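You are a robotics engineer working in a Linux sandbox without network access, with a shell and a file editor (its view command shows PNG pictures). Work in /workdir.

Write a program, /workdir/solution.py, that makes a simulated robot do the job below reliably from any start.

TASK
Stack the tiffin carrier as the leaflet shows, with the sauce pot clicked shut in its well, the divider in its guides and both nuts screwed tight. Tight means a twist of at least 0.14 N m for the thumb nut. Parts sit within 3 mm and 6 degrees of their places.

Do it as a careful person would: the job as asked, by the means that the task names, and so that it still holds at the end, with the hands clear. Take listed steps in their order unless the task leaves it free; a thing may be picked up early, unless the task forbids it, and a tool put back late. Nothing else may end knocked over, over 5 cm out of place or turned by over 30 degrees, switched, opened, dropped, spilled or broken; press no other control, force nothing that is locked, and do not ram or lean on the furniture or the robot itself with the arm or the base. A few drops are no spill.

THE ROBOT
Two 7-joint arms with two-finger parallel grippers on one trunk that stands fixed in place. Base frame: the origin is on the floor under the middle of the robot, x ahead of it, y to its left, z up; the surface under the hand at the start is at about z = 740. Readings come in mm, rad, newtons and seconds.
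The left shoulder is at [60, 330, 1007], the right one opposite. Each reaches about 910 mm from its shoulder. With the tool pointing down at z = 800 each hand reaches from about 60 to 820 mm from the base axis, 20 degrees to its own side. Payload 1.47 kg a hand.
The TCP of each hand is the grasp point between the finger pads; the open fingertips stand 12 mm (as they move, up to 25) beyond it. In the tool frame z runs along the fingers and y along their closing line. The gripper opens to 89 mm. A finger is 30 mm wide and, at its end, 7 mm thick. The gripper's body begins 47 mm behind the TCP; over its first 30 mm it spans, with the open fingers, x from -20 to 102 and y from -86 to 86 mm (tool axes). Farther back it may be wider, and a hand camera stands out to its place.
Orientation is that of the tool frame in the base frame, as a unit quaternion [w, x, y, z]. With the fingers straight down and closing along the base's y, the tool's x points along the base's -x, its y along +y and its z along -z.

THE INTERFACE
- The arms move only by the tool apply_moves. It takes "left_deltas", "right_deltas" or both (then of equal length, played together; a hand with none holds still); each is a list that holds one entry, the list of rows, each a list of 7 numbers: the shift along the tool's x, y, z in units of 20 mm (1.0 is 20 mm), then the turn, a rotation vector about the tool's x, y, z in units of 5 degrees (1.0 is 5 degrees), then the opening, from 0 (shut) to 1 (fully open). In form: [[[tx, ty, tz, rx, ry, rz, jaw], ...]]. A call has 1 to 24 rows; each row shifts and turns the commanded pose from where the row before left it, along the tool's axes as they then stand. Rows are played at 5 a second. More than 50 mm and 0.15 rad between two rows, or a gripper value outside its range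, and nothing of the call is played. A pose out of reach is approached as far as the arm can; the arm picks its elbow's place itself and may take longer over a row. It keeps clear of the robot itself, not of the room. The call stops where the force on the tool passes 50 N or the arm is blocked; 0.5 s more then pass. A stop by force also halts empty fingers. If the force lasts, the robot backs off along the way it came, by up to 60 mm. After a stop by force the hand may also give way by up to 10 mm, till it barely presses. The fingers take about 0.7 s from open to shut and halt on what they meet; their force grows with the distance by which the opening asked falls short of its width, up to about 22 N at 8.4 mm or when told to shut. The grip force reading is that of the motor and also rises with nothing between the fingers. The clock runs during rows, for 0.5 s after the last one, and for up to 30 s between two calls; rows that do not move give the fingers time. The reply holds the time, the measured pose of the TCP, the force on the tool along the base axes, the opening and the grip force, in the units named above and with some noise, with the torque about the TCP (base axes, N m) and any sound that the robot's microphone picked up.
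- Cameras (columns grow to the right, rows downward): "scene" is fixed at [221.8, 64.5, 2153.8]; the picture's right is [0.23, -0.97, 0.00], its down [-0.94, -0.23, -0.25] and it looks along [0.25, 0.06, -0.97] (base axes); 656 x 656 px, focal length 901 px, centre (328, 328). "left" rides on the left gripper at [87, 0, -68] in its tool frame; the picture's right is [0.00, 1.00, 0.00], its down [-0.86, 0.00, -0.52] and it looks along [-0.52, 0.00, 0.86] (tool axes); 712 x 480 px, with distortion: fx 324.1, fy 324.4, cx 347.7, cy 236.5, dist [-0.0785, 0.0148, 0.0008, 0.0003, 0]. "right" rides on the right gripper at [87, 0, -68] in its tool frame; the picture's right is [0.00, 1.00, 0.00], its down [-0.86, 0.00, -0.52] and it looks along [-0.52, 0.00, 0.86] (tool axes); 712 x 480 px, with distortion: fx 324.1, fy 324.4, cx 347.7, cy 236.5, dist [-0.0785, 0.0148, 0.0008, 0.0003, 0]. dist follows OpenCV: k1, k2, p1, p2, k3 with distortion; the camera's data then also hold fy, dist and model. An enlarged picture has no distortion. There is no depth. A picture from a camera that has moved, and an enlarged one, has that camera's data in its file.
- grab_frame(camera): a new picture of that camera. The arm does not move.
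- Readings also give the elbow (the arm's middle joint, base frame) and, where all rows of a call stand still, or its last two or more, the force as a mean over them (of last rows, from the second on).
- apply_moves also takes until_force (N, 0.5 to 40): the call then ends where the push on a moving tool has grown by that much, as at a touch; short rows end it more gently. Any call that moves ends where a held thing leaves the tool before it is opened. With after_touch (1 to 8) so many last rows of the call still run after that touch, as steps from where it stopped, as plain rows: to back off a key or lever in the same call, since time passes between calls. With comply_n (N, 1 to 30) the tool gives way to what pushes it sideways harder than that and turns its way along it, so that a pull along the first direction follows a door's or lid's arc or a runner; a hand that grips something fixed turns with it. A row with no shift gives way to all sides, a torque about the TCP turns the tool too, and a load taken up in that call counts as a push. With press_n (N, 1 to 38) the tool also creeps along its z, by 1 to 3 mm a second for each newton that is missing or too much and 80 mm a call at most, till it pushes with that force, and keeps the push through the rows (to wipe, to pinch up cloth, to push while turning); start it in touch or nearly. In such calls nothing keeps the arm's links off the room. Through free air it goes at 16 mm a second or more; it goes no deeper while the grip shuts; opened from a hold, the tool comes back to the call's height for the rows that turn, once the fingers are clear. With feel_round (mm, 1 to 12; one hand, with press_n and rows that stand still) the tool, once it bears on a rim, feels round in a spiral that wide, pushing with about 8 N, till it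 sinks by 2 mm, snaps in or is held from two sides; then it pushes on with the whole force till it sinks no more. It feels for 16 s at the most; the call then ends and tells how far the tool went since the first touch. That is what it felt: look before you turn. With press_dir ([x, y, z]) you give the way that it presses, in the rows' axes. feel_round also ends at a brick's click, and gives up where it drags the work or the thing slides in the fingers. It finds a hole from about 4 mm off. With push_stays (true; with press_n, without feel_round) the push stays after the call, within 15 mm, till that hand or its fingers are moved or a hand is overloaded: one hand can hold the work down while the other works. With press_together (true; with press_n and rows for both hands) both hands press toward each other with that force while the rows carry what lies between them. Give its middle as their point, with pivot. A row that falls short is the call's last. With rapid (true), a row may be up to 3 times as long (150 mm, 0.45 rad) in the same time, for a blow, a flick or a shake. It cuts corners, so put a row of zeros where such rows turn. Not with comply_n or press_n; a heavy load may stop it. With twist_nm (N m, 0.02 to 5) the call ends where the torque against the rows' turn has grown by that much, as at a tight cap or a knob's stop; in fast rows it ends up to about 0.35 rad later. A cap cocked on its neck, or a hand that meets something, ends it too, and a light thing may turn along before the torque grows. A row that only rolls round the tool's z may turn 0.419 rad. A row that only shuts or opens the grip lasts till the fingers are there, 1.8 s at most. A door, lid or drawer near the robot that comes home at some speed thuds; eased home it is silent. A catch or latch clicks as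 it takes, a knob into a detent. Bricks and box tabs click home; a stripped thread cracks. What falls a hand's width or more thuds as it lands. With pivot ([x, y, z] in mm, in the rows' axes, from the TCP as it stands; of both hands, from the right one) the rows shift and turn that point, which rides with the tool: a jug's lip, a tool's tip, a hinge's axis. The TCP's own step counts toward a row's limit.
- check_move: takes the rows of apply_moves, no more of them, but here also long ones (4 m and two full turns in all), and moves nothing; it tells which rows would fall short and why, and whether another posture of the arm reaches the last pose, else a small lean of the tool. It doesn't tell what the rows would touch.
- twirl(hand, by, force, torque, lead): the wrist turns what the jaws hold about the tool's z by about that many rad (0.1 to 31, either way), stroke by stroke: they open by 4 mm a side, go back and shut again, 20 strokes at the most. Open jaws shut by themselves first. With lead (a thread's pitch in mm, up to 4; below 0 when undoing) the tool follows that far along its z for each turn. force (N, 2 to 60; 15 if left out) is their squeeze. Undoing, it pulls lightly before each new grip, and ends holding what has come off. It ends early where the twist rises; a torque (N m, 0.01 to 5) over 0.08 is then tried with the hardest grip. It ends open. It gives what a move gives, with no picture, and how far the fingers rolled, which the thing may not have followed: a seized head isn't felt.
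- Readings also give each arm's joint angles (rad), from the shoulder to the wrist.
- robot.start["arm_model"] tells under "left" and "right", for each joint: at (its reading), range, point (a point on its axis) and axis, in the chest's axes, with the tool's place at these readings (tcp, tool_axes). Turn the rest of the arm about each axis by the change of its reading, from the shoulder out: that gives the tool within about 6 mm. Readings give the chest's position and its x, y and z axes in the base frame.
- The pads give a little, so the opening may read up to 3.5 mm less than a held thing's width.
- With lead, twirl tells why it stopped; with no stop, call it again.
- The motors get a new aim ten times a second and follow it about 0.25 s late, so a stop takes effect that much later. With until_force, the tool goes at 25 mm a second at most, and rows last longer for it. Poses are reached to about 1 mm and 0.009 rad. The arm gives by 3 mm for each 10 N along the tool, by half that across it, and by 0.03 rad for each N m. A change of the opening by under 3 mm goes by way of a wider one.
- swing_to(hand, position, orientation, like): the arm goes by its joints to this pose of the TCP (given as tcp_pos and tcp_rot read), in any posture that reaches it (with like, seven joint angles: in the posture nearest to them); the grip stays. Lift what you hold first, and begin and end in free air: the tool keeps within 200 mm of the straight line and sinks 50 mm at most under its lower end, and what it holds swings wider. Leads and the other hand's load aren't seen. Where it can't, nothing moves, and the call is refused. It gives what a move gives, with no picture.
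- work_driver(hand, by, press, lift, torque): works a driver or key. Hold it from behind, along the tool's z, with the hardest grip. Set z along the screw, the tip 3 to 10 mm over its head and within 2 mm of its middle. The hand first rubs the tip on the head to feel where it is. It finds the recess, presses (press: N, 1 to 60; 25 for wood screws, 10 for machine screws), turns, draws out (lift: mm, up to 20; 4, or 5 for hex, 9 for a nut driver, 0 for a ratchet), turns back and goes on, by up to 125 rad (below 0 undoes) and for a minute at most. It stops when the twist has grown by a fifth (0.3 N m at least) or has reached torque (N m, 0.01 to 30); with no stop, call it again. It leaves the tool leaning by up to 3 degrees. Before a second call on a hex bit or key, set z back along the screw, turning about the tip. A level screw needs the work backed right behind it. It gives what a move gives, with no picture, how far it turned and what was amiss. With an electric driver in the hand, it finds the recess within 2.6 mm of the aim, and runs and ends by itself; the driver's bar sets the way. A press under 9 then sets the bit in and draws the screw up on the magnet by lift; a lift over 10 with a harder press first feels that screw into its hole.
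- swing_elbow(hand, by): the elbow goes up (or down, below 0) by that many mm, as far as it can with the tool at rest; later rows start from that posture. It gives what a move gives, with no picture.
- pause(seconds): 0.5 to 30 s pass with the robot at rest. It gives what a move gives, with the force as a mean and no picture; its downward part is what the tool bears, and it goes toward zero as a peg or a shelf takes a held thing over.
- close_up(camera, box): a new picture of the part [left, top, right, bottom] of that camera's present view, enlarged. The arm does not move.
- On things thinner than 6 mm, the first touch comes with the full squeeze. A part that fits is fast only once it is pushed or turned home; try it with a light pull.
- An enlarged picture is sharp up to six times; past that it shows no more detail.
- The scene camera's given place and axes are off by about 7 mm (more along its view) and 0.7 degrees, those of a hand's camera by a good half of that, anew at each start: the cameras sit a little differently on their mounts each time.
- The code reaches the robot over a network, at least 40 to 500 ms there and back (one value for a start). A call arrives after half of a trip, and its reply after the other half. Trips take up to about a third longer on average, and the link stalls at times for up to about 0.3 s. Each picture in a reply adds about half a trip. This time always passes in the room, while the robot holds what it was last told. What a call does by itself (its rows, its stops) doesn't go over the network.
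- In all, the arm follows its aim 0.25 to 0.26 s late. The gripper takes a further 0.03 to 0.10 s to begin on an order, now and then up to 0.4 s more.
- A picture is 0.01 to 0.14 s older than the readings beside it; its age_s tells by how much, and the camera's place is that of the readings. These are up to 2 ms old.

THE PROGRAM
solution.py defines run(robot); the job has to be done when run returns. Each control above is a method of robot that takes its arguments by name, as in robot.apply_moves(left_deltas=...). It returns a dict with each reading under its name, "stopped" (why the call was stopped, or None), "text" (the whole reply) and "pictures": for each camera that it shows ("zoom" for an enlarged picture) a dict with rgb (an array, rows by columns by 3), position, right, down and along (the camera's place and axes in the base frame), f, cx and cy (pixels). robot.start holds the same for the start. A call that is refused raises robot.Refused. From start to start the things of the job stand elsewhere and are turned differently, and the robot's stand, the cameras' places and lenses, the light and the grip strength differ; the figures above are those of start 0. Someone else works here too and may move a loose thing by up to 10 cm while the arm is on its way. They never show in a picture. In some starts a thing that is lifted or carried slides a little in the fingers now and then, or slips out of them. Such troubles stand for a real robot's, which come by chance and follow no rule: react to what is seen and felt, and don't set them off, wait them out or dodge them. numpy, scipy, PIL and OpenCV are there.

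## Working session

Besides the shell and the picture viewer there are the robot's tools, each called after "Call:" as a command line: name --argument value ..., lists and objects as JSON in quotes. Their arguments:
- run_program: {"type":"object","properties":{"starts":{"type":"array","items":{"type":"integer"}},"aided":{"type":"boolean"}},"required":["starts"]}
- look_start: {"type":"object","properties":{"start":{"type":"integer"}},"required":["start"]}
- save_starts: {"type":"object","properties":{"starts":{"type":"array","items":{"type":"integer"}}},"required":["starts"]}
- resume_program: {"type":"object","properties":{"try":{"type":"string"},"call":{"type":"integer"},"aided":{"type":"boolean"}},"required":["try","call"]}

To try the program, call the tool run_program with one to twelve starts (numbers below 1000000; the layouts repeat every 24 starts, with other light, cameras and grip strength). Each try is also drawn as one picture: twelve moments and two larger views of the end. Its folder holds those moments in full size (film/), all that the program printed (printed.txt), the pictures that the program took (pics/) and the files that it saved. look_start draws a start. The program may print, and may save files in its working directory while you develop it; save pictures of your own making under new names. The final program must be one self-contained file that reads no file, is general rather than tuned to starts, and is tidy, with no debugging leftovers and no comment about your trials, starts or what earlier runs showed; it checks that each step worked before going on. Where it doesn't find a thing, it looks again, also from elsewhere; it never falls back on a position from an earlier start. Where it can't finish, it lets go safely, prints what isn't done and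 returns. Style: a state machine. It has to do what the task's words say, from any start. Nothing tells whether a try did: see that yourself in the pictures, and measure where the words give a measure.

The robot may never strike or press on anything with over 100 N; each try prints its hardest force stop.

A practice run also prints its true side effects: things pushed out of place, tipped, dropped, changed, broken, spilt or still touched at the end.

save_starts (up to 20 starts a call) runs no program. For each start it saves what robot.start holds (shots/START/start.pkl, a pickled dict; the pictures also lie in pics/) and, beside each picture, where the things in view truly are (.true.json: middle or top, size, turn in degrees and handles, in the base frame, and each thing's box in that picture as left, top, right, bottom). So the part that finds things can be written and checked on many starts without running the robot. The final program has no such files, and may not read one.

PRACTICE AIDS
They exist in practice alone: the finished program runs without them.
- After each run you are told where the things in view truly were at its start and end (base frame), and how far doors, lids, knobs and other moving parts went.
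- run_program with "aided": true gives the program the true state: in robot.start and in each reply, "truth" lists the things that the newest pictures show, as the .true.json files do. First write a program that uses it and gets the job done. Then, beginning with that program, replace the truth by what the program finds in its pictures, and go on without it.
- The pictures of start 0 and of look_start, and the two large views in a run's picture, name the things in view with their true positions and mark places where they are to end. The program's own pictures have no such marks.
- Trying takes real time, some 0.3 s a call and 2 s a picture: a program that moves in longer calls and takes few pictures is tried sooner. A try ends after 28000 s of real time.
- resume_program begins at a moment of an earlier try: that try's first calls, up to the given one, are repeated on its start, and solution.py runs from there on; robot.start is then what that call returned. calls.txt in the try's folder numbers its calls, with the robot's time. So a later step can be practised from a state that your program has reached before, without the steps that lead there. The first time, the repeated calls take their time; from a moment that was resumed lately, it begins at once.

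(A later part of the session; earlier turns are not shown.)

```bash
cd /workdir; cat src/f_plan.py; cat dev/harness.py; cat dev/x9.py
```

```text
# ------------------------------------------------------------------------------------ planning

# How far to the left the right hand takes parts, and how far it carries them.
RIGHT_ARM_REACH, RIGHT_ARM_RANGE = 160.0, 80.0
LEANS = (0, 10, -10, 20, 30, 40, 50)
RIGHTING_LEAN = -26


@dataclass
class Pick:
    """A way to take a part: by which arm, with which grip, and where the tool sits on the part.

    `tip` is how the closing fingers tip the part, and `relayed` whether it has to be set down
    nearer and taken anew before it can go onto the carrier.
    """
    arm: Arm
    grip: Grip
    on_part: np.ndarray
    tip: np.ndarray
    relayed: bool = False

    @property
    def opening(self):
        return min(self.grip.width + 2 * self.grip.margin, FULL_OPENING)

    def hover(self, place, back=55.0):
        tool = place @ self.on_part @ pose((0, 0, -back))
        while self.arm.linkage.stretch(tool) > LONGEST_REACH - 6 and back > 0:
            tool = shifted(tool, 3 * unit((self.arm.linkage.shoulder - tool[:3, 3]) * [1, 1, 0]))
            back -= 3
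        return tool

    def room_at(self, place):
        """The least gap round the arm and the open hand on the way down to the part; -inf if out of reach."""
        arm, tool = self.arm, place @ self.on_part
        if arm.posture(tool) is None:
            return -np.inf
        column = arm.column(self.hover(place))
        way = [between(tool, column[0], share) for share in (0, 0.25, 0.5, 0.75)] + column
        return min(arm.arm_gap([arm.posture(stage) for stage in (tool, *column[:-1:3], column[-1])]),
                   arm.room.clearance(way, hand_balls(self.opening)))


def ease(arm, tool):
    """How comfortable a pose is for the arm: away from full stretch and from its wrist's stop."""
    joints = arm.posture(tool)
    if joints is None:
        return -np.inf
    return -max(0, arm.linkage.stretch(tool) - 600) / 8 - 3 * max(0, abs(joints[6]) - 2.2) - 0.3 * abs(joints[6])


def best_pick(arm, place, grips, lean=0.0, skew=0.0, spare=5.0, failed=()):
    """The roomiest and easiest pick that leans by `lean` along the pads and `skew` across them, or None.

    It leaves `spare` mm round the arm and of its reach, and is unlike the tool poses that `failed`.
    """
    rated = []
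    for grip, roll in itertools.product(grips, {skew, -skew}):
        tip = pose((0, 0, 6)) @ pose(rotation=turn(X_AXIS * roll)) @ pose((0, 0, -6))
        for pick in (Pick(arm, grip, tip @ on_part, tip) for on_part in grip.tools(lean)):
            tool, gap = place @ pick.on_part, pick.room_at(place)
            if (gap > spare and arm.linkage.stretch(tool) < LONGEST_REACH - spare
                    and not any(alike(tool, other, 10, 20 * DEG) for other in failed)):
                rated.append((ease(arm, tool) + min(gap, 15), pick))
    return max(rated, key=lambda entry: entry[0])[1] if rated else None


def picks(left, right, kind, place, failed):
    """The ways to take a part, the plainest first.

    The divider does not stand by itself, so the left hand leans as far as it must to take it.
    A part that lies on its side is taken so that it can be stood up, or else laid better first.
    """
    arms = (left, right) if place[1, 3] < RIGHT_ARM_REACH else (left,)
    if kind is DIVIDER:
        tries = [(left, kind.grips, lean, skew, False) for skew in (0, 2, 4, 6, 9, 12, 16) for lean in (0, 10, 20, 30)]
    elif lies(place):
        tries = [(arm, [TIPPED[kind].righting], RIGHTING_LEAN, 0, True) for arm in arms]
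        tries += [(arm, TIPPED[kind].grips, lean, 0, True) for lean in LEANS for arm in arms]
    else:
        tries = [(left, kind.grips[:1], 0, 0, False)]
        tries += [(arm, kind.grips, lean, 0, True) for lean in LEANS for arm in arms]
    for spare, (arm, grips, lean, skew, relayed) in itertools.product((4.0, 0.0), tries):
        pick = best_pick(arm, place, grips, lean * DEG, skew * DEG, spare, failed)
        if pick is not None:
            pick.relayed = relayed
            yield pick


def free_place(pick, assembler, kind, place, failed):
    """A spot near `place` where this pick can set the part down and the assembling arm can take it, or None."""
    leftmost = 420 if pick.arm is assembler else RIGHT_ARM_RANGE
    points = grid_points((380, 720), (-160, leftmost), TABLE_Z, 20).reshape(-1, 3)
    width = assembler.room.free_round(points) - min(kind.radius, 60)
    span = np.linalg.norm((points - assembler.linkage.shoulder)[:, :2], axis=1)
    merit = np.minimum(width, 45) - np.linalg.norm(points - place[:3, 3], axis=1) / 10
    merit[(width < 10) | (span > 660)] = -np.inf
    lay, grips, lean = level_pose, kind.grips[:1], 0.0
    if lies(place) and pick.grip in TIPPED[kind].grips:
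        lay, grips, lean = TIPPED[kind].at, [TIPPED[kind].righting], RIGHTING_LEAN * DEG
    for index in np.argsort(-merit)[:min(120, np.isfinite(merit).sum())]:
        for swerve in sorted(range(-180, 180, 30), key=abs):
            target = lay(points[index], yaw_of(place) + swerve * DEG)
            tool = target @ pick.on_part
            if (assembler.room.free_round(moved(target, kind.outline)).min() > 7 and pick.room_at(target) > 6
                    and pick.arm.can_be_at(raised(tool, 60), -np.inf) and best_pick(assembler, target, grips, lean)
                    and not any(alike(tool, other, 50, 20 * DEG) for other in failed)):
                return target
    return None


def seats(step, base):
    """All poses at which a step's part sits right on the thing at `base`."""
    middle = moved(level_pose(base[:3, 3], yaw_of(base)), [step.x, 0, 0])
    turns = np.arange(24) * 15 * DEG if step.kind.round else (0, np.pi)
    return [level_pose([*middle[:2], TABLE_Z + step.z], yaw_of(base) + step.yaw + extra) for extra in turns]


def over_posts(seat, load):
    """The tool's pose that holds its load straight over a seat, clear of the posts and the handle."""
    height = HANDLE_Z + HANDLE.height + 10 if load.kind is NUT else POST_TOP + 14
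    return raised(seat, TABLE_Z + height - seat[2, 3]) @ inverse(load.hold)


def best_seat(arm, step, base):
    """The seat that leaves the hand most room beside the posts."""
    rated = []
    for seat in seats(step, base):
        tool, top = seat @ inverse(arm.load.hold), over_posts(seat, arm.load)
        comfort = min(ease(arm, tool), ease(arm, top))
        if comfort > -np.inf:
            way = [between(tool, top, share) for share in np.linspace(0, 1, 12)]
            gap = np.inf if step.kind is NUT else arm.room.clearance(
                way, hand_balls(arm.load.width + RELEASE), loose=False, lowest_pillar=TABLE_Z + POST_TOP - 1)
            if gap > 1:
                rated.append((comfort + min(gap, 15), seat))
    if not rated:
        raise Trouble(f'the hand cannot bring the {step.kind.name} to its seat as it holds it')
    return max(rated, key=lambda entry: entry[0])[1]


def lookouts(arm, top, edges, base):
    """Up to three poses near `top` that together show the model at `base` past the hand's load."""
    options = []
    for back, aside in itertools.product((0, 45, 90, -45), (0, -60, 60, -120, 120, -170, 170)):
        tool = shifted(top, -back * unit(top[:3, 0] * [1, 1, 0]) + aside * top[:3, 1] * [1, 1, 0])
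        view = arm.past_load(View(arm.camera.shot, tool @ arm.camera.mount, tool=tool, opening=arm.width))
        shown = view.shows(edge_points(edges, base, view.eye), 12)
        shares = np.array([part.mean() for part in np.array_split(shown, 12)])
        options.append((shares, np.hypot(back, aside) / 2500, tool))
    chosen, covered = [], np.zeros(12)
    while len(chosen) < 3 and covered.mean() < 0.8:
        options.sort(key=lambda option: option[1] - np.maximum(option[0], covered).mean())
        shares, _, tool = next((option for option in options if arm.can_be_at(option[2], 8)), (covered, 0, None))
        if np.maximum(shares, covered).mean() < covered.mean() + 0.1:
            break
        chosen.append(tool)
        covered = np.maximum(shares, covered)
    if not chosen:
        raise Trouble('the hand finds no place to look at the carrier from')
    return chosen


def likeliest(points):
    """One point for each cluster of sightings, the most often seen first."""
    clusters = []
    for point in points:
        near = [cluster for cluster in clusters if np.linalg.norm(cluster[0] - point) < 30]
        if near:
            near[0].append(point)
        else:
            clusters.append([point])
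    return [np.mean(cluster, 0) for cluster in sorted(clusters, key=len, reverse=True)]


# ================================================================ development harness
import re, sys, pickle, time, traceback, os, io
np.set_printoptions(precision=2, suppress=True, linewidth=200)
NAMES={'tiffin frame':FRAME,'green tiffin tin':GREEN_TIN,'yellow tiffin tin':YELLOW_TIN,'pink tiffin tin':PINK_TIN,'divider':DIVIDER,'sauce pot':POT,'sauce pot stopper':STOPPER,'tiffin lid':LID,'tiffin handle':HANDLE,'thumb nut':NUT}
class Spy:
    def __init__(s, robot): s.r=robot; s.start=robot.start; s.Refused=robot.Refused; s.n=0; s.truth=None; s.side='left'; s.pic=0
    def __getattr__(s, name):
        f=getattr(s.r,name)
        def g(**k):
            s.n+=1
            try: r=f(**k)
            except s.r.Refused as e: print(f'  #{s.n} {name} REFUSED',e,{a:b for a,b in k.items() if 'deltas' not in a}); raise
            side=k.get('hand') or k.get('camera') or ('right' if 'right_deltas' in k else 'left' if 'left_deltas' in k else s.side); s.side=side
            if 'truth' in r: s.truth=r['truth']
            if name in('grab_frame','close_up'): print(f'  #{s.n} {name} {k.get("box","")}'); s.pic=s.n; return r
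            rows=k.get(side+'_deltas',[[]])[0]; opt={a:b for a,b in k.items() if a not in('hand','position','orientation','like','seconds') and 'deltas' not in a}
            known=('t:','left_','right_','chest','left joints allow','right joints allow')
            extra=' | '.join(l for l in r['text'].split('\n') if l and not l.startswith(known))
            extra=re.sub(r' \((left|right) hand\)','',extra); extra=re.sub(r'the force on the tool changed by as much as was asked[^|]*','TOUCH ',extra)
            if name=='swing_to':
                dq=np.array(r[side+'_joint angles'])-k['like']
                if np.abs(dq).max()>0.25 or s.n<10: extra+=f' POSTURE like {np.array(k["like"])} got {np.array(r[side+"_joint angles"])}'
            if side+'_tcp_pos' in r:
                print(f'  #{s.n} {r["t"]:.0f}s {name[:5]}{len(rows) or ""} {side[0]} {r[side+"_tcp_pos"]} w{r[side+"_width"]} F{r.get(side+"_mean force",r[side+"_wrist_force"])} M{r[side+"_ft_torque"]} {opt or ""} {extra[:400]}')
            else: print(f'  #{s.n} {name} {r["text"][:400]}')
            return r
        return g
class Saver(pickle.Pickler):
    def persistent_id(s,o):
        if isinstance(o,Spy): return ('robot',0)
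        if isinstance(o,State): return ('state',o.name)
        if isinstance(o,Step): return ('step',STEPS.index(o))
        if isinstance(o,(Kind,type)) or callable(o):
            for n,v in globals().items():
                if v is o and (isinstance(o,Kind) or getattr(o,'__module__',None)==Job.__module__): return ('global',n)
class Loader(pickle.Unpickler):
    def persistent_load(s,p):
        return SPY if p[0]=='robot' else State[p[1]] if p[0]=='state' else STEPS[p[1]] if p[0]=='step' else globals()[p[1]]
_view_init=View.__init__
def _vi(s,shot,*a,**k): _view_init(s,shot,*a,**k); s.shot=shot; s.n=SPY.pic if SPY else 0
View.__init__=_vi; SPY=None; QUIET=[0]
_fit=fit
def true_of(kind,near):
    ts=[t for t in (SPY.truth or []) if NAMES.get(t['name']) is kind] if not isinstance(SPY.truth,dict) else [t for t in SPY.truth['things'] if NAMES.get(t['name']) is kind]
    return min(ts,key=lambda t:np.linalg.norm(np.array(t['centre'][:2])-near[:2])) if ts else None
def fit(views,edges,guess,loose,fine=None,origin=None):
    place,ag=_fit(views,edges,guess,loose,fine,origin)
    if QUIET[0]: return place,ag
    who=sys._getframe(1).f_code.co_name; name=getattr(edges,'__name__','posts').replace('<lambda>','posts')
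    d=inverse(guess)@place
    print(f' FIT {who} {name} #{views[-1].n} at {place[:3,3]} yaw {yaw_of(place)/DEG:.1f} tilt {tilt_of(place)/DEG:.1f} moved {place[:3,3]-guess[:3,3]} {rotvec_of(d)/DEG} agree {ag:.2f}')
    if PICTURES:
        for v in views:
            cv2.imwrite(f'f{v.n:04d}_{who}_{name}.jpg',overlay(v,[(edges,place)],v.shot['rgb']))
            keep=dict(shot={k:x for k,x in v.shot.items() if k!='rgb'},camera=v.camera,screens=v.screens,neutral=v.neutral,tool=v.tool,mask=np.packbits(v.mask),guess=guess,place=place,loose=loose,fine=fine,origin=origin,edges=name,who=who,n=v.n)
            FITS.append(keep)
    return place,ag
FITS=[]; T0=time.time()
_calibrate=calibrate
def calibrate(views,tin):
    m0=inverse(views[0].tool)@views[0].camera; QUIET[0]=1
    try: ag=_calibrate(views,tin)
    finally: QUIET[0]=0
    d=inverse(m0)@inverse(views[0].tool)@views[0].camera
    print(f' CAL {len(views)} views agree {ag:.2f} shift {d[:3,3]} turn {rotvec_of(d)/DEG}'); return ag
_spot=spot
def spot(view,kind,*a,**k):
    f=_spot(view,kind,*a,**k); print(f' SPOT #{view.n} {kind.name}:',' '.join(f'{p[:2,3].round()}' for p in f)); return f
_ft=fit_tipped
def fit_tipped(view,kind):
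    QUIET[0]=1
    try: r=list(_ft(view,kind))
    finally: QUIET[0]=0
    best=sorted(r,key=lambda f:-f[1]*clarity(view,kind.edges,f[0]))[:3]
    print(f' TIPPED #{view.n}',[(p[:2,3].round(1),round(yaw_of(p)/DEG),round(float(a),2),round(float(clarity(view,kind.edges,p)),2)) for p,a in best])
    if best and PICTURES: cv2.imwrite(f'f{view.n:04d}_tipped.jpg',overlay(view,[(kind.edges,best[0][0])],view.shot['rgb']))
    return r
def dump_room(job):
    r=job.room; im=np.full(r.taken.shape+(3,),230,np.uint8); im[r.taken]=(60,60,60); im[r.gap_to_tall<0]=(0,0,200); im[:,r.cells[0,:,1]>=r.wall_y]=(200,100,0)
    cv2.imwrite(f'room{SPY.n:04d}.png',cv2.resize(im[::-1,::-1],None,fx=2,fy=2,interpolation=cv2.INTER_NEAREST))
def _wrap_state(name):
    f=getattr(Job,name)
    def g(job):
        SPY.t0=time.time()
        print(f'== {name} step {len(job.stacked)} call {SPY.n} real {time.time()-T0:.0f}')
        if SAVE:
            with open(f's{SPY.n}.pkl','wb') as o: Saver(o).dump(job)
        if name in('state_pick','state_calibrate'): dump_room(job)
        if name=='state_pick': p=job.pick; print(' PICK',p.arm.side,'lean',round(np.arccos(-p.on_part[2,2])/DEG),'skew',round(tilt_of(p.tip)/DEG),'at',(job.place@p.on_part)[:3,3],'heading',round(yaw_of(job.place@p.on_part)/DEG),'gap',round(p.room_at(job.place),1),'relay',job.spot[:2,3] if p.relayed else None)
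        if STOP and STOP(job): return State.DONE
        try: return f(job)
        except Trouble as e: print('!! TROUBLE',name,e); raise
    setattr(Job,name,g)
for _n in [n for n in vars(Job) if n.startswith('state_')]: _wrap_state(_n)
def fix_job(job):
    r=job.room
    if r.cells[0,0,0]!=WORK_X[0]:
        n=Room(); k=n.taken.shape[0]-r.taken.shape[0]; n.wall_y=r.wall_y; n.pillars=r.pillars
        n.taken[k:]=r.taken; n.gap_to_loose=n._gaps(n.taken); n.gap_to_tall=np.pad(r.gap_to_tall,((k,0),(0,0)),'edge'); r.__dict__.update(n.__dict__)
        job.stacked=[(kd,level_pose([*p[:2,3],TABLE_Z+st.z],yaw_of(p))) for (kd,p),st in zip(job.stacked,STEPS)]
    job.__dict__.setdefault('failed',[])
    job.left.swivels=(30*DEG,50*DEG,70*DEG)
_ho=Job.height_over
def _height_over(s,p):
    h=_ho(s,p); print(f'   height {h:.1f} tilt {tilt_of(s.arm.tool@s.arm.load.hold)/DEG:.1f} ({sys._getframe(1).f_code.co_name})'); return h
Job.height_over=_height_over
_ch=Job.check_hold
def _check_hold(s):
    h=s.arm.load.hold; r=_ch(s); d=s.arm.load.hold@inverse(h)
    if s.arm.load.hold is not h: print('!! slid',s.arm.load.kind.name,s.state.name,d[:3,3].round(1),(rotvec_of(d)/DEG).round(1))
    return r
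Job.check_hold=_check_hold
_tc=tin_colour
def tin_colour(view,place):
    k=_tc(view,place)
    if sys._getframe(1).f_code.co_name=='identify': print(f' TIN #{view.n}',k and k.name)
    return k
_tw=Arm.twist
def _twist(s):
    t=_tw(s); print(f' TWIST {t:.3f}'); return t
Arm.twist=_twist
_keep=Arm.keep_aim
def keep_aim(s,c):
    d=s.tool[:3,3]-c[:3,3]; TRACK.append((SPY.n,*d))
    if np.linalg.norm(d)>2: print('   miss',d)
    _keep(s,c)
Arm.keep_aim=keep_aim; TRACK=[]
def run(robot):
    global SPY
    real=sys.stdout; sys.stdout=open('out.txt','w',buffering=1); SPY=Spy(robot)
    try:
        if RESUME:
            job=Loader(open(RESUME,'rb')).load(); SPY.n=int(os.path.basename(RESUME)[1:-4])
            for a in(job.left,job.right): a.at_rest=False
            job.left.rest()
            fix_job(job)
        else: job=Job(SPY)
        (EXPERIMENT or Job.run)(job)
    except Exception: traceback.print_exc(file=sys.stdout); print(traceback.format_exc()[-300:],file=real)
    finally:
        pickle.dump(FITS,open('fits.pkl','wb')); pickle.dump(TRACK,open('track.pkl','wb')); sys.stdout=real
        print(''.join(l for l in open('out.txt') if l.startswith(('!!','Not done'))).replace('!! TROUBLE state_','')[-300:])
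def exp(job):
    job.room.find_wall(job.left.camera.view(job.left.camera.shot)); job.right.park(); a=job.left; a.rise(); q0=a.reading('joint angles'); print('Q0',q0)
    def go(q):
        q=np.array(q,float); T=a.linkage.forward(q)[0]
        try: a.call('swing_to',hand='left',position=T[:3,3].tolist(),like=q.tolist(),orientation=np.roll(Rotation.from_matrix(T[:3,:3]).as_quat(),1).tolist())
        except Trouble as e: print('!!',e)
        print('   want',q,'got',a.reading('joint angles'))
    def post(first,q2,total=0.35,el=1.8,roll=0.9): return [first,q2,total-first,el,0,np.pi-el,roll]
    go(post(q0[0],0))
    go(post(1.9,0.1))
    go(post(-1.2,-0.1))
    go(post(1.9,0,el=1.9))
    go(post(-1.2,0,el=1.8))
    go(post(0.3,0,el=1.9))
    go(post(1.9,0,el=1.8))
    go(post(1.9,0.3))
    go(post(-1.2,-0.1))
    go(post(0.3,0.05))
    go(post(1.9,0.1))
EXPERIMENT=exp
```

```bash
cd /workdir; cat src/d_room.py src/e_arm.py
```

```text
# ---------------------------------------------------------------------------------------- room

LOOSE_TOP = 48.0
LEAFLET_LEAN = 0.5


def carried(place, balls):
    """Balls, given as (x, y, z, radius) in the frame of a thing, with that thing at `place`."""
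    return np.column_stack([moved(place, balls[:, :3]), balls[:, 3]])


def hand_balls(opening):
    """The gripper, its camera and the wrist as balls in the tool's frame."""
    half, tip = opening / 2, tip_reach(opening)
    knee_y, knee_z = np.interp(opening, (0, 45, 89), (43, 60, 74)), np.interp(opening, (0, 45, 89), (-44, -50, -66))
    balls = [(0, 0, -68, 22), (-42, 0, -95, 23), (92, 0, -76, 19), (74, 0, -90, 8), (60, 0, -100, 8),
             (46, 0, -110, 8), (0, 0, -175, 46), (0, 0, -215, 46), (0, 0, -250, 46)]
    for side in (-1, 1):
        balls += [(x, side * (half + 4), tip - 4, 4.5) for x in (-11, 0, 11)]
        balls += [(x, side * (half + 6), tip - back, 6.5) for x in (-9, 0, 9) for back in (14, 24, 34)]
        balls += [(0, side * (half + 9), tip - 48, 13), (0, side * knee_y, knee_z, 13),
                  (0, side * (half + 9 + knee_y) / 2, (tip - 48 + knee_z) / 2, 12),
                  (0, side * 30, -68, 22), (0, side * 23, -95, 28), (0, side * 14, -130, 37)]
    return np.array(balls, float)


def load_balls(kind, hold):
    """A held part as balls in the tool's frame."""
    balls = []
    for x, radius, top in kind.bulk:
        size = min(radius, max(top / 2, 6))
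        spots = ring(radius - size, top / 2, 12) if radius > size + 2 else np.array([[0, 0, top / 2]])
        balls += [(*centre, size) for centre in moved(hold, spots + X_AXIS * x)]
    return np.array(balls)


class Room:
    """What an arm must keep clear of: the wall, the leaflet, loose things and the carrier."""
    CELL = 4.0

    def __init__(self):
        self.cells = grid_points(WORK_X, WORK_Y, TABLE_Z, self.CELL)
        self.taken = np.zeros(self.cells.shape[:2], bool)
        self.gap_to_loose = self.gap_to_tall = np.full(self.taken.shape, 1e3)
        self.wall_y = WORK_Y[1]
        self.pillars = np.zeros((0, 4))

    def _table(self, view):
        """Which cells the view shows, and which of them as bare table."""
        rgb = ndimage.uniform_filter(view.sample(view.project(self.cells)), (2, 2, 1))
        seen = view.shows(self.cells)
        return seen, seen & (view.likeness(rgb, 'table') > 0.3)

    def _gaps(self, mask):
        return ndimage.distance_transform_edt(~mask) * self.CELL - self.CELL / 2

    def find_wall(self, view):
        seen, table = self._table(view)
        ys = self.cells[0, :, 1]
        ends = (seen.sum(0) > 15) & (table.sum(0) < 0.15 * seen.sum(0)) & (ys > view.eye[1])
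        if ends.any():
            self.wall_y = ys[ends][0]

    def note(self, views, within=None):
        """Take over what these views show of the table, or only the part (middle, radius) of it."""
        seen, table = (np.any(maps, 0) for maps in zip(*map(self._table, views)))
        if within is not None:
            seen &= np.linalg.norm(self.cells[..., :2] - within[0][:2], axis=-1) < within[1]
        self.taken[seen] = ndimage.binary_opening(~table, np.ones((2, 2)))[seen]
        self.gap_to_loose = self._gaps(self.taken)

    def find_leaflet(self, views):
        """Mark the wide patches at the back of the table as tall."""
        table = np.any([self._table(view)[1] for view in views], 0)
        back = ~ndimage.binary_opening(table, np.ones((4, 4))) & (self.cells[..., 0] > 800)
        tall = ndimage.binary_opening(np.pad(back, ((0, 30), (0, 0)), 'edge'), np.ones((30, 36)))[:-30]
        self.gap_to_tall = self._gaps(tall & (self.cells[..., 1] < self.wall_y - 30))

    def is_open_table(self, point):
        """Whether a loose part could stand here."""
        x, y = point[:2]
        return (self._lookup(self.gap_to_tall, x, y) > 0 and y < self.wall_y
                and all(np.hypot(x - px, y - py) > radius for px, py, radius, _ in self.pillars))

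    def clear(self, kind, place, view):
        """Forget the patch that this part covers in the view, so that the fingers may go there."""
        margin = 24.0 if kind is DIVIDER else 9.0
        for x, radius, top in kind.bulk:
            for z in (0, top / 2, top):
                middle = moved(place, [x, 0, z])
                scale = (view.eye[2] - TABLE_Z) / (view.eye[2] - middle[2])
                shadow = view.eye + scale * (middle - view.eye)
                self.taken &= np.linalg.norm(self.cells - shadow, axis=-1) > scale * radius + margin
        self.gap_to_loose = self._gaps(self.taken)

    def set_carrier(self, frame, stacked):
        """Let the frame and the parts on it, given as (kind, pose), stand in the way."""
        self.pillars = np.array([(*moved(place, [x, 0, 0])[:2], radius, place[2, 3] + top)
                                 for kind, place in [(FRAME, frame), *stacked] for x, radius, top in kind.bulk])

    def _lookup(self, gaps, x, y):
        rows = np.clip(np.rint((x - WORK_X[0]) / self.CELL).astype(int), 0, gaps.shape[0] - 1)
        columns = np.clip(np.rint((y - WORK_Y[0]) / self.CELL).astype(int), 0, gaps.shape[1] - 1)
        return gaps[rows, columns]

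    def free_round(self, points):
        """The width of bare table round each point."""
        x, y = points[..., 0], points[..., 1]
        gaps = [self._lookup(self.gap_to_loose, x, y), self.wall_y - y]
        gaps += [np.hypot(x - px, y - py) - radius for px, py, radius, _ in self.pillars]
        return np.minimum.reduce(gaps)

    def gap(self, balls, loose=True, lowest_pillar=0.0):
        """The least gap between the room and balls given as (x, y, z, radius)."""
        x, y, z, radii = balls.T
        gaps = [self.wall_y - y, self._lookup(self.gap_to_tall, x - LEAFLET_LEAN * (z - TABLE_Z), y)]
        if loose:
            gaps.append(np.maximum(self._lookup(self.gap_to_loose, x, y), z - TABLE_Z - LOOSE_TOP))
        for px, py, radius, top in self.pillars[self.pillars[:, 3] > lowest_pillar]:
            beside, above = np.hypot(x - px, y - py) - radius, z - top
            gaps.append(np.hypot(np.maximum(beside, 0), np.maximum(above, 0)))
        return float((np.minimum.reduce(gaps) - radii).min())

    def clearance(self, tools, balls, **options):
        """The least gap round balls that ride on the tool, at any of these poses."""
        return self.gap(np.vstack([carried(tool, balls) for tool in tools]), **options)

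# ---------------------------------------------------------------------------------------- arms

FULL_OPENING = 89.0
RELEASE = 8.0
CRUISE_Z = 1025.0
LONGEST_REACH = 641.0
SWING_GAPS = np.array([25.0, 15.0])
FROM_ABOVE, ASLANT = (31, 20, 42, 10, 53, 0, 64), (-10, 72, 0, 64)
PARKED = {'left': ((330, 320, 1060), -0.5), 'right': ((270, -480, 1060), 1.1)}
JOINT_AXES = np.array([Z_AXIS, Y_AXIS] * 3 + [Z_AXIS])
FLANGE_TO_TOOL = np.diag([-1.0, -1.0, 1.0])
# The left forearm as balls, from the wrist back along z; the right one is its mirror image.
FOREARM = np.array([(0, -30, 0, 43), (0, 0, 0, 45), (0, 50, 0, 44), (0, 45, -60, 42), (0, 25, -120, 45),
                    (0, 0, -180, 48)], float)


def euler_zyz(rotation):
    return np.array([np.arctan2(rotation[1, 2], rotation[0, 2]), np.arccos(np.clip(rotation[2, 2], -1, 1)),
                     np.arctan2(rotation[2, 1], -rotation[2, 0])])


class Linkage:
    """The kinematics of one arm, from the robot's own model of it."""

    def __init__(self, model, chest):
        place, points, axes = np.eye(4), [], []
        for point, axis, angle in zip(np.array(model['point']), unit(np.array(model['axis'])), model['at']):
            points.append(moved(place, point))
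            axes.append(place[:3, :3] @ axis)
            place = place @ pose(point - turn(-angle * axis) @ point, turn(-angle * axis))
        self.shoulder = np.array(chest) + points[1]
        self.upper, self.fore = points[3] - points[1], points[5] - points[3]
        self.hand = moved(place, model['tcp']) - points[5]
        self.signs = np.sign((np.array(axes) * JOINT_AXES).sum(1))
        self.low, self.high = np.array(model['range']).T
        self.outward = np.sign(self.shoulder[1])

    def forward(self, joints):
        """The tool's pose, and the elbow and the forearm as balls."""
        turns = list(itertools.accumulate(map(turn, JOINT_AXES * (self.signs * joints)[:, None]), np.matmul))
        elbow = self.shoulder + turns[2] @ self.upper
        wrist = elbow + turns[3] @ self.fore
        balls = np.vstack([[*elbow + 100 * self.outward * turns[3][:, 1], 45],
                           carried(pose(wrist, turns[4]), FOREARM * [1, self.outward, 1, 1])])
        return pose(wrist + turns[5] @ self.hand, turns[6] @ FLANGE_TO_TOOL), balls

    def nudged(self, joints, position):
        """A posture near this one that brings the tool toward a position."""
        for _ in range(6):
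            here, *beside = (self.forward(joints + step)[0][:3, 3] for step in 1e-4 * np.eye(8, 7, -1))
            step = np.linalg.pinv((beside - here).T / 1e-4) @ (position - here)
            joints = np.clip(joints + np.clip(step, -0.2, 0.2), self.low + 0.2, self.high - 0.2)
        return joints

    def stretch(self, tool):
        """About how far the wrist is from the shoulder at this pose."""
        along = tool[:3, 2]
        way = tool[:3, 3] - self.hand[2] * along - self.shoulder
        level = unit(way * [1, 1, 0])
        return np.linalg.norm(way + self.hand[0] * unit(level - (level @ along) * along))

    def solve(self, tool, swivel):
        """The posture that reaches a pose with the elbow swung in from the top by `swivel`, or None."""
        if self.stretch(tool) > LONGEST_REACH + 4:
            return None
        along, upper, fore = tool[:3, 2], np.linalg.norm(self.upper), np.linalg.norm(self.fore)
        way = tool[:3, 3] - self.hand[2] * along - self.shoulder
        forearm = unit(way * [1, 1, 0])
        for _ in range(10):
            wrist = way + self.hand[0] * unit(forearm - (forearm @ along) * along)
            length, ray = min(np.linalg.norm(wrist), upper + fore - 1), unit(wrist)
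            up = unit(Z_AXIS - ray[2] * ray)
            bend = np.cos(swivel) * up - np.sin(swivel) * self.outward * np.cross(up, ray)
            share = (upper ** 2 - fore ** 2 + length ** 2) / (2 * length)
            elbow = share * ray + np.sqrt(max(upper ** 2 - share ** 2, 0)) * bend
            hinge = np.cross(bend, ray)
            forearm = turn(-hinge * np.arctan2(self.fore[0], self.fore[2])) @ unit(wrist - elbow)
        spine = turn(-hinge * np.arctan2(self.upper[0], self.upper[2])) @ unit(elbow)
        upper_arm = np.column_stack([np.cross(hinge, spine), hinge, spine])
        bent = np.arctan2(forearm @ upper_arm[:, 0], forearm @ spine) % (2 * np.pi)
        at_wrist = euler_zyz((upper_arm @ turn(Y_AXIS * bent)).T @ tool[:3, :3] @ FLANGE_TO_TOOL)
        if np.linalg.norm(wrist) > LONGEST_REACH or at_wrist[1] < 0.35 or abs(at_wrist[0]) > 1.8:
            return None
        at_shoulder = euler_zyz(upper_arm)
        # Of the shoulder's two mirror postures always the same is taken, so that swings stay small.
        if np.cos(at_shoulder[0] - np.arctan2(way[1], way[0]) + (self.outward > 0) * np.pi / 2) < 0:
            at_shoulder = wrap(at_shoulder * [1, -1, 1] + [np.pi, 0, np.pi])
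        joints = self.signs * np.r_[at_shoulder, bent, at_wrist]
        return joints if (joints > self.low + 0.2).all() and (joints < self.high - 0.2).all() else None


class Camera:
    """A hand's camera: where it sits, how it renders colour, and its pictures."""

    def __init__(self, robot, arm):
        self.robot, self.name, self.arm = robot, arm.side, arm
        self.shot = robot.start['pictures'][arm.side]
        given = pose(self.shot['position'], np.column_stack([self.shot[k] for k in ('right', 'down', 'along')]))
        self.mount = inverse(arm.tool) @ given
        self.neutral, self.calibrated = (0.0, 0.0), False
        self.neutral = neutral_tint(self.view(self.shot))

    def view(self, shot):
        tool = self.arm.tool
        return View(shot, tool @ self.mount, self.neutral, tool, self.arm.width)

    def aimed(self, target, distance, heading, lean):
        """The tool's pose at which this camera looks at a point from that far."""
        rotation = tool_down(heading, lean, heading)
        return pose(target - rotation @ (self.mount[:3, 3] + distance * self.mount[:3, 2]), rotation)

    def wide(self):
        self.arm.rest()
        return self.view(self.robot.grab_frame(camera=self.name)['pictures'][self.name])

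    def close(self, points, margin):
        """An enlarged picture of these points with `margin` mm round them."""
        self.arm.rest()
        whole = self.view(self.shot)
        pixels = whole.project(points)
        spare = margin * whole.focal[0] / np.maximum(whole.depth(points), 30)[:, None]
        low, high = np.maximum((pixels - spare).min(0), 0), np.minimum((pixels + spare).max(0), whole.size)
        size = whole.size * np.clip(((high - low) / whole.size).max(), 1 / 6, 1)
        corner = np.clip((low + high - size) / 2, 0, whole.size - size)
        box = [int(round(value)) for value in (*corner, *(corner + size))]
        return self.view(self.robot.close_up(camera=self.name, box=box)['pictures']['zoom'])

    def of(self, edges, place, margin=8.0):
        """An enlarged picture of a model's edges."""
        return self.close(edge_points(edges, place, (self.arm.tool @ self.mount)[:3, 3]), margin)


@dataclass
class Readings:
    """The robot's newest readings, shared by both arms, and the number of snaps heard so far."""
    values: dict
    snaps: int = 0


@dataclass
class Load:
    """A part in the fingers: its pose in the tool's frame, that pose as the camera reads it, its width."""
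    kind: Kind
    hold: np.ndarray
    seen: np.ndarray
    width: float


class Arm:
    """One arm with its gripper and camera."""

    def __init__(self, robot, side, readings, room):
        self.robot, self.side, self.readings, self.room = robot, side, readings, room
        self.linkage = Linkage(robot.start['arm_model'][side], robot.start['chest position'])
        self.swivels = (30 * DEG, 50 * DEG, 70 * DEG) if side == 'left' else (0.0, -20 * DEG)
        self.opening = FULL_OPENING
        self.load = None
        self.at_rest = True
        self.aim = self.tool
        self.camera = Camera(robot, self)

    def reading(self, name):
        return np.array(self.readings.values[f'{self.side}_{name}'], float)

    @property
    def tool(self):
        return pose(self.reading('tcp_pos'), Rotation.from_quat(np.roll(self.reading('tcp_rot'), -1)).as_matrix())

    @property
    def width(self):
        return float(self.reading('width'))

    @property
    def holds_load(self):
        return self.load is not None and self.width > 0.6 * self.load.width

    @property
    def balls(self):
        hand = hand_balls(max(self.width, self.opening))
        return hand if self.load is None else np.vstack([hand, load_balls(self.load.kind, self.load.hold)])

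    def call(self, control, **arguments):
        """Use one of the robot's controls, keep its readings, and return why it stopped, if it did."""
        try:
            reply = getattr(self.robot, control)(**arguments)
        except self.robot.Refused as refusal:
            raise NoWay(f'the {self.side} arm refused a move: {refusal}') from None
        self.readings.values, self.at_rest = reply, control == 'pause'
        self.readings.snaps += any(line.startswith('heard') and ('snap' in line or 'click' in line)
                                   for line in reply['text'].splitlines())
        if not self.at_rest:
            self.aim = self.tool
        return reply['stopped']

    def rest(self):
        if not self.at_rest:
            self.call('pause', seconds=0.5)

    def twist(self):
        """The torque that holds the tool back from turning clockwise, as a mean of three readings."""
        torques = [self.reading('ft_torque')[2]]
        for _ in range(2):
            self.call('pause', seconds=0.5)
            torques.append(self.reading('ft_torque')[2])
        return float(np.mean(torques))

    def play(self, path, **options):
        """Move through these poses, one row each; return why the move stopped, if it did.

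        Rows start from the commanded pose, which the measured one scatters round; `aim` keeps track of it.
        """
        rows = []
        for before, after in zip([self.aim, *path], path):
            step = inverse(before) @ after
            row = [*(step[:3, 3] / 20), *(rotvec_of(step) / (5 * DEG)), self.opening / FULL_OPENING]
            rows.append([round(float(value), 6) for value in row])
        for first in range(0, len(rows), 24):
            stop = self.call('apply_moves', **{f'{self.side}_deltas': [rows[first:first + 24]]}, **options)
            if stop:
                return stop
        if 'comply_n' not in options and 'press_n' not in options:
            self.keep_aim(path[-1])
        return None

    def keep_aim(self, commanded):
        miss = np.linalg.norm(commanded[:3, 3] - self.tool[:3, 3])
        if miss < 8:
            self.aim = between(commanded, self.tool, 0.15 / max(miss, 1))

    def line(self, goal, step, start=None):
        start = self.aim if start is None else start
        count = max(np.linalg.norm(goal[:3, 3] - start[:3, 3]) / step,
                    np.linalg.norm(rotvec_of(inverse(start) @ goal)) / min(0.12, 0.01 * step), 1)
        count = int(np.ceil(count))
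        return [between(start, goal, (k + 1) / count) for k in range(count)]

    def glide(self, *goals, step=25.0):
        """Move along straight lines through free air."""
        path = []
        for goal in goals:
            path += self.line(goal, step, path[-1] if path else None)
        stop = self.play(path)
        if stop:
            raise Trouble(f'the {self.side} hand was stopped: {stop}')

    def grip(self, opening):
        self.opening = float(np.clip(opening, 0, FULL_OPENING))
        self.play([self.aim] * 2)

    def wall_gap(self, joints):
        _, y, _, radii = self.linkage.forward(joints)[1].T
        return self.room.wall_y - (y + radii).max()

    def arm_gap(self, postures):
        """The least gap round the elbow and the forearm in these postures; -inf if one is missing."""
        if any(joints is None for joints in postures):
            return -np.inf
        return self.room.gap(np.vstack([self.linkage.forward(joints)[1] for joints in postures]))

    def posture(self, tool):
        """Joint angles for a pose that keep the arm off the wall, or None."""
        for swivel in self.swivels:
            joints = self.linkage.solve(tool, swivel)
            if joints is not None and self.wall_gap(joints) > 22:
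                return joints
        return None

    def column(self, tool):
        """Poses from this one up to cruising height, drawn in as far as the arm's reach demands."""
        poses = [tool]
        limit = max(self.linkage.stretch(tool), LONGEST_REACH - 12)
        while poses[-1][2, 3] < CRUISE_Z - 1:
            higher = raised(poses[-1], min(25.0, CRUISE_Z - poses[-1][2, 3]))
            while self.linkage.stretch(higher) > limit + 2:
                higher = shifted(higher, 2 * unit((self.linkage.shoulder - higher[:3, 3]) * [1, 1, 0]))
            poses.append(higher)
        return poses

    def rise(self):
        poses = self.column(self.tool)[1:]
        if poses:
            self.glide(*poses, step=30)

    def _gaps(self, *postures):
        """The least gaps round the hand and round the arm in these postures."""
        tools = [self.linkage.forward(joints)[0] for joints in postures]
        return np.array([self.room.clearance(tools, self.balls), self.arm_gap(postures)])

    def _swing_is_safe(self, start, end):
        postures = np.linspace(start, end, 25)
        places = np.array([self.linkage.forward(joints)[0][:3, 3] for joints in postures])
        strays = np.linalg.norm(places - np.linspace(places[0], places[-1], len(places)), axis=1)
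        return (strays.max() < 120 and places[:, 2].min() > min(places[0, 2], places[-1, 2]) - 35
                and (self._gaps(*postures) > np.minimum(SWING_GAPS, self._gaps(start, end) - 3)).all())

    def _route(self, start, end, depth=0):
        """Postures to swing through from one to another, each swing checked against the room."""
        if self._swing_is_safe(start, end):
            return [end]
        mirrored = start[1] * end[1] < 0 and abs(start[0] - end[0]) > 1.5
        # The shoulder changes between its mirror postures while the upper arm stands nearly upright.
        for inward in (0.0, 0.25, 0.5) if mirrored and depth == 0 else ():
            total = end[0] + end[2] - inward * self.linkage.outward * self.linkage.signs[0]
            roll = (start[6] + end[6]) / 2
            vias = [np.array([first, np.copysign(0.1, second), total - first, 1.8, 0, np.pi - 1.8, roll])
                    for first, second in (start[:2], end[:2])]
            if (self._gaps(*vias) > SWING_GAPS).all() and all(map(self._swing_is_safe, [start, *vias], [*vias, end])):
                return [*vias, end]
        halfway = self.linkage.forward((start + end) / 2)[0]
        first, last = (self.linkage.forward(joints)[0][:3, 3] for joints in (start, end))
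        middle = (first + last) / 2
        middle[2] = max(middle[2], CRUISE_Z)
        roomy = np.array([480, 0.5 * self.linkage.shoulder[1], 1060])
        vias = [self.posture(pose(middle + share * (roomy - middle), halfway[:3, :3])) for share in (0.0, 0.5, 1.0)]
        for via in [self.linkage.nudged((start + end) / 2, middle), *vias] if depth < 3 else ():
            if via is None or (self._gaps(via) <= SWING_GAPS).any():
                continue
            before = self._route(start, via, depth + 1)
            after = None if before is None else self._route(via, end, depth + 1)
            if after is not None:
                return before + after
        return None

    def swing(self, goal):
        """Go to a pose through free air by the joints."""
        end = self.posture(goal)
        route = None if end is None else self._route(self.reading('joint angles'), end)
        if route is None:
            raise NoWay(f'the {self.side} arm has no clear way to {np.round(goal[:3, 3])}')
        for joints in route:
            tool = goal if joints is end else self.linkage.forward(joints)[0]
            stop = self.call('swing_to', hand=self.side, position=tool[:3, 3].tolist(), like=joints.tolist(),
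                             orientation=np.roll(Rotation.from_matrix(tool[:3, :3]).as_quat(), 1).tolist())
            if stop:
                raise Trouble(f'the {self.side} arm was stopped: {stop}')
            if joints is not end and np.abs(self.reading('joint angles') - joints).max() > 1:
                raise NoWay(f'the {self.side} arm has not taken the posture that its way needs')
        self.keep_aim(goal)

    def travel(self, goal):
        """Rise, swing over and come down to a pose."""
        self.rise()
        column = self.column(goal)
        self.swing(column[-1])
        if len(column) > 1:
            self.glide(*column[-2::-1], step=30)

    def reach_any(self, tools, move):
        """Move to the first of these poses that there is a way to; returns whether there was one."""
        for tool in tools:
            with contextlib.suppress(NoWay):
                move(tool)
                return True
        return False

    def bearing(self, point):
        way = point - self.linkage.shoulder
        return np.arctan2(way[1], way[0])

    def can_be_at(self, tool, gap=15.0):
        """Whether the arm reaches this pose from above with room to spare."""
        if self.arm_gap([self.posture(tool)]) < 20:
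            return False
        column = self.column(tool)
        return (all(self.posture(stage) is not None for stage in column[:0:-2])
                and self.room.clearance(column, self.balls) > gap)

    def viewpoints(self, target, distance=380, leans=FROM_ABOVE):
        """Poses from which the camera looks at a point, past the load if there is one."""
        shifts = [(0, 0, 0)]
        if self.load is not None:
            shifts = [(-50, side * 170, 0) for side in (-1, 1) if side * self.load.hold[1, 3] > -20]
        for lean, swerve, shift in itertools.product(leans, (0, 40, -40, 80, -80, 120, -120), shifts):
            tool = self.camera.aimed(target, distance, self.bearing(target) + swerve * DEG, lean * DEG) @ pose(shift)
            if self.can_be_at(tool, 25):
                yield tool

    def looks(self, target, distance=380, leans=FROM_ABOVE):
        """Wide views of a point, from one viewpoint after another."""
        self.rise()
        if self.load is None and self.opening < FULL_OPENING:
            self.grip(FULL_OPENING)
        tools = self.viewpoints(target, distance, leans)
        while self.reach_any(tools, self.travel):
            yield self.past_load(self.camera.wide())

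    def calibrate_camera(self, tin):
        """Correct the camera's mount from pictures of a tin taken from all round."""
        views, camera = [], self.camera
        middle = tin[:3, 3] + Z_AXIS * TIN_HEIGHT
        self.rise()
        for number, swerve in enumerate(np.linspace(-140, 140, 8) * DEG):
            leans = (0, 15, 30) if number % 2 else (35, 20, 5)
            distances = (200, 250, 300) if number % 4 < 2 else (320, 260, 200)
            tools = (camera.aimed(middle, distance, self.bearing(middle) + swerve, lean * DEG)
                     for lean in leans for distance in distances)
            if self.reach_any((tool for tool in tools if self.can_be_at(tool, 30)), self.swing):
                views.append(camera.of(tin_edges, tin, 22))
        if len(views) < 4 or calibrate(views, tin) < 0.8:
            raise Trouble(f'the {self.side} camera could not be calibrated')
        camera.mount, camera.calibrated = inverse(views[0].tool) @ views[0].camera, True

    def park(self):
        place, heading = PARKED[self.side]
        self.travel(pose(place, tool_down(heading)))

    def lower(self, goal, step, force, **options):
        """Move toward a pose till something is touched; returns whether it was."""
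        start = self.aim
        stop = self.play(self.line(goal, step), until_force=force, **options)
        if stop and not options:
            way = goal[:3, 3] - start[:3, 3]
            self.keep_aim(between(start, goal, (self.tool[:3, 3] - start[:3, 3]) @ way / (way @ way)))
        self.expect_load()
        return bool(stop)

    def rub(self, radius, force):
        """Circle round the present pose under a light push, so that a caught part finds its way in."""
        middle = self.aim
        circles = np.vstack([ring(radius / 2, 0, 6), ring(radius, 0, 8), ring(radius, 0, 8), np.zeros((2, 3))])
        self.play([shifted(middle, offset) for offset in circles], press_n=force)
        self.expect_load()

    def roll(self, middle, angle, row, **options):
        """Turn the tool about its z, by `row` a row, till it stands at `angle` to the pose `middle`.

        Returns whether it was stopped.
        """
        rest = angle - yaw_of(inverse(middle) @ self.aim)
        angles = np.linspace(0, rest, int(abs(rest) / row) + 2)[1:]
        return bool(self.play([self.aim @ level_pose((0, 0, 0), part) for part in angles], **options))

    def expect_load(self):
        if self.load is not None and not self.holds_load:
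            raise Trouble(f'the {self.load.kind.name} has left the fingers')

    def past_load(self, view):
        """The view with what the hand's load covers counted as hidden."""
        if self.load is not None:
            view.hide(moved(view.tool @ self.load.hold, self.load.kind.outline))
        return view
```

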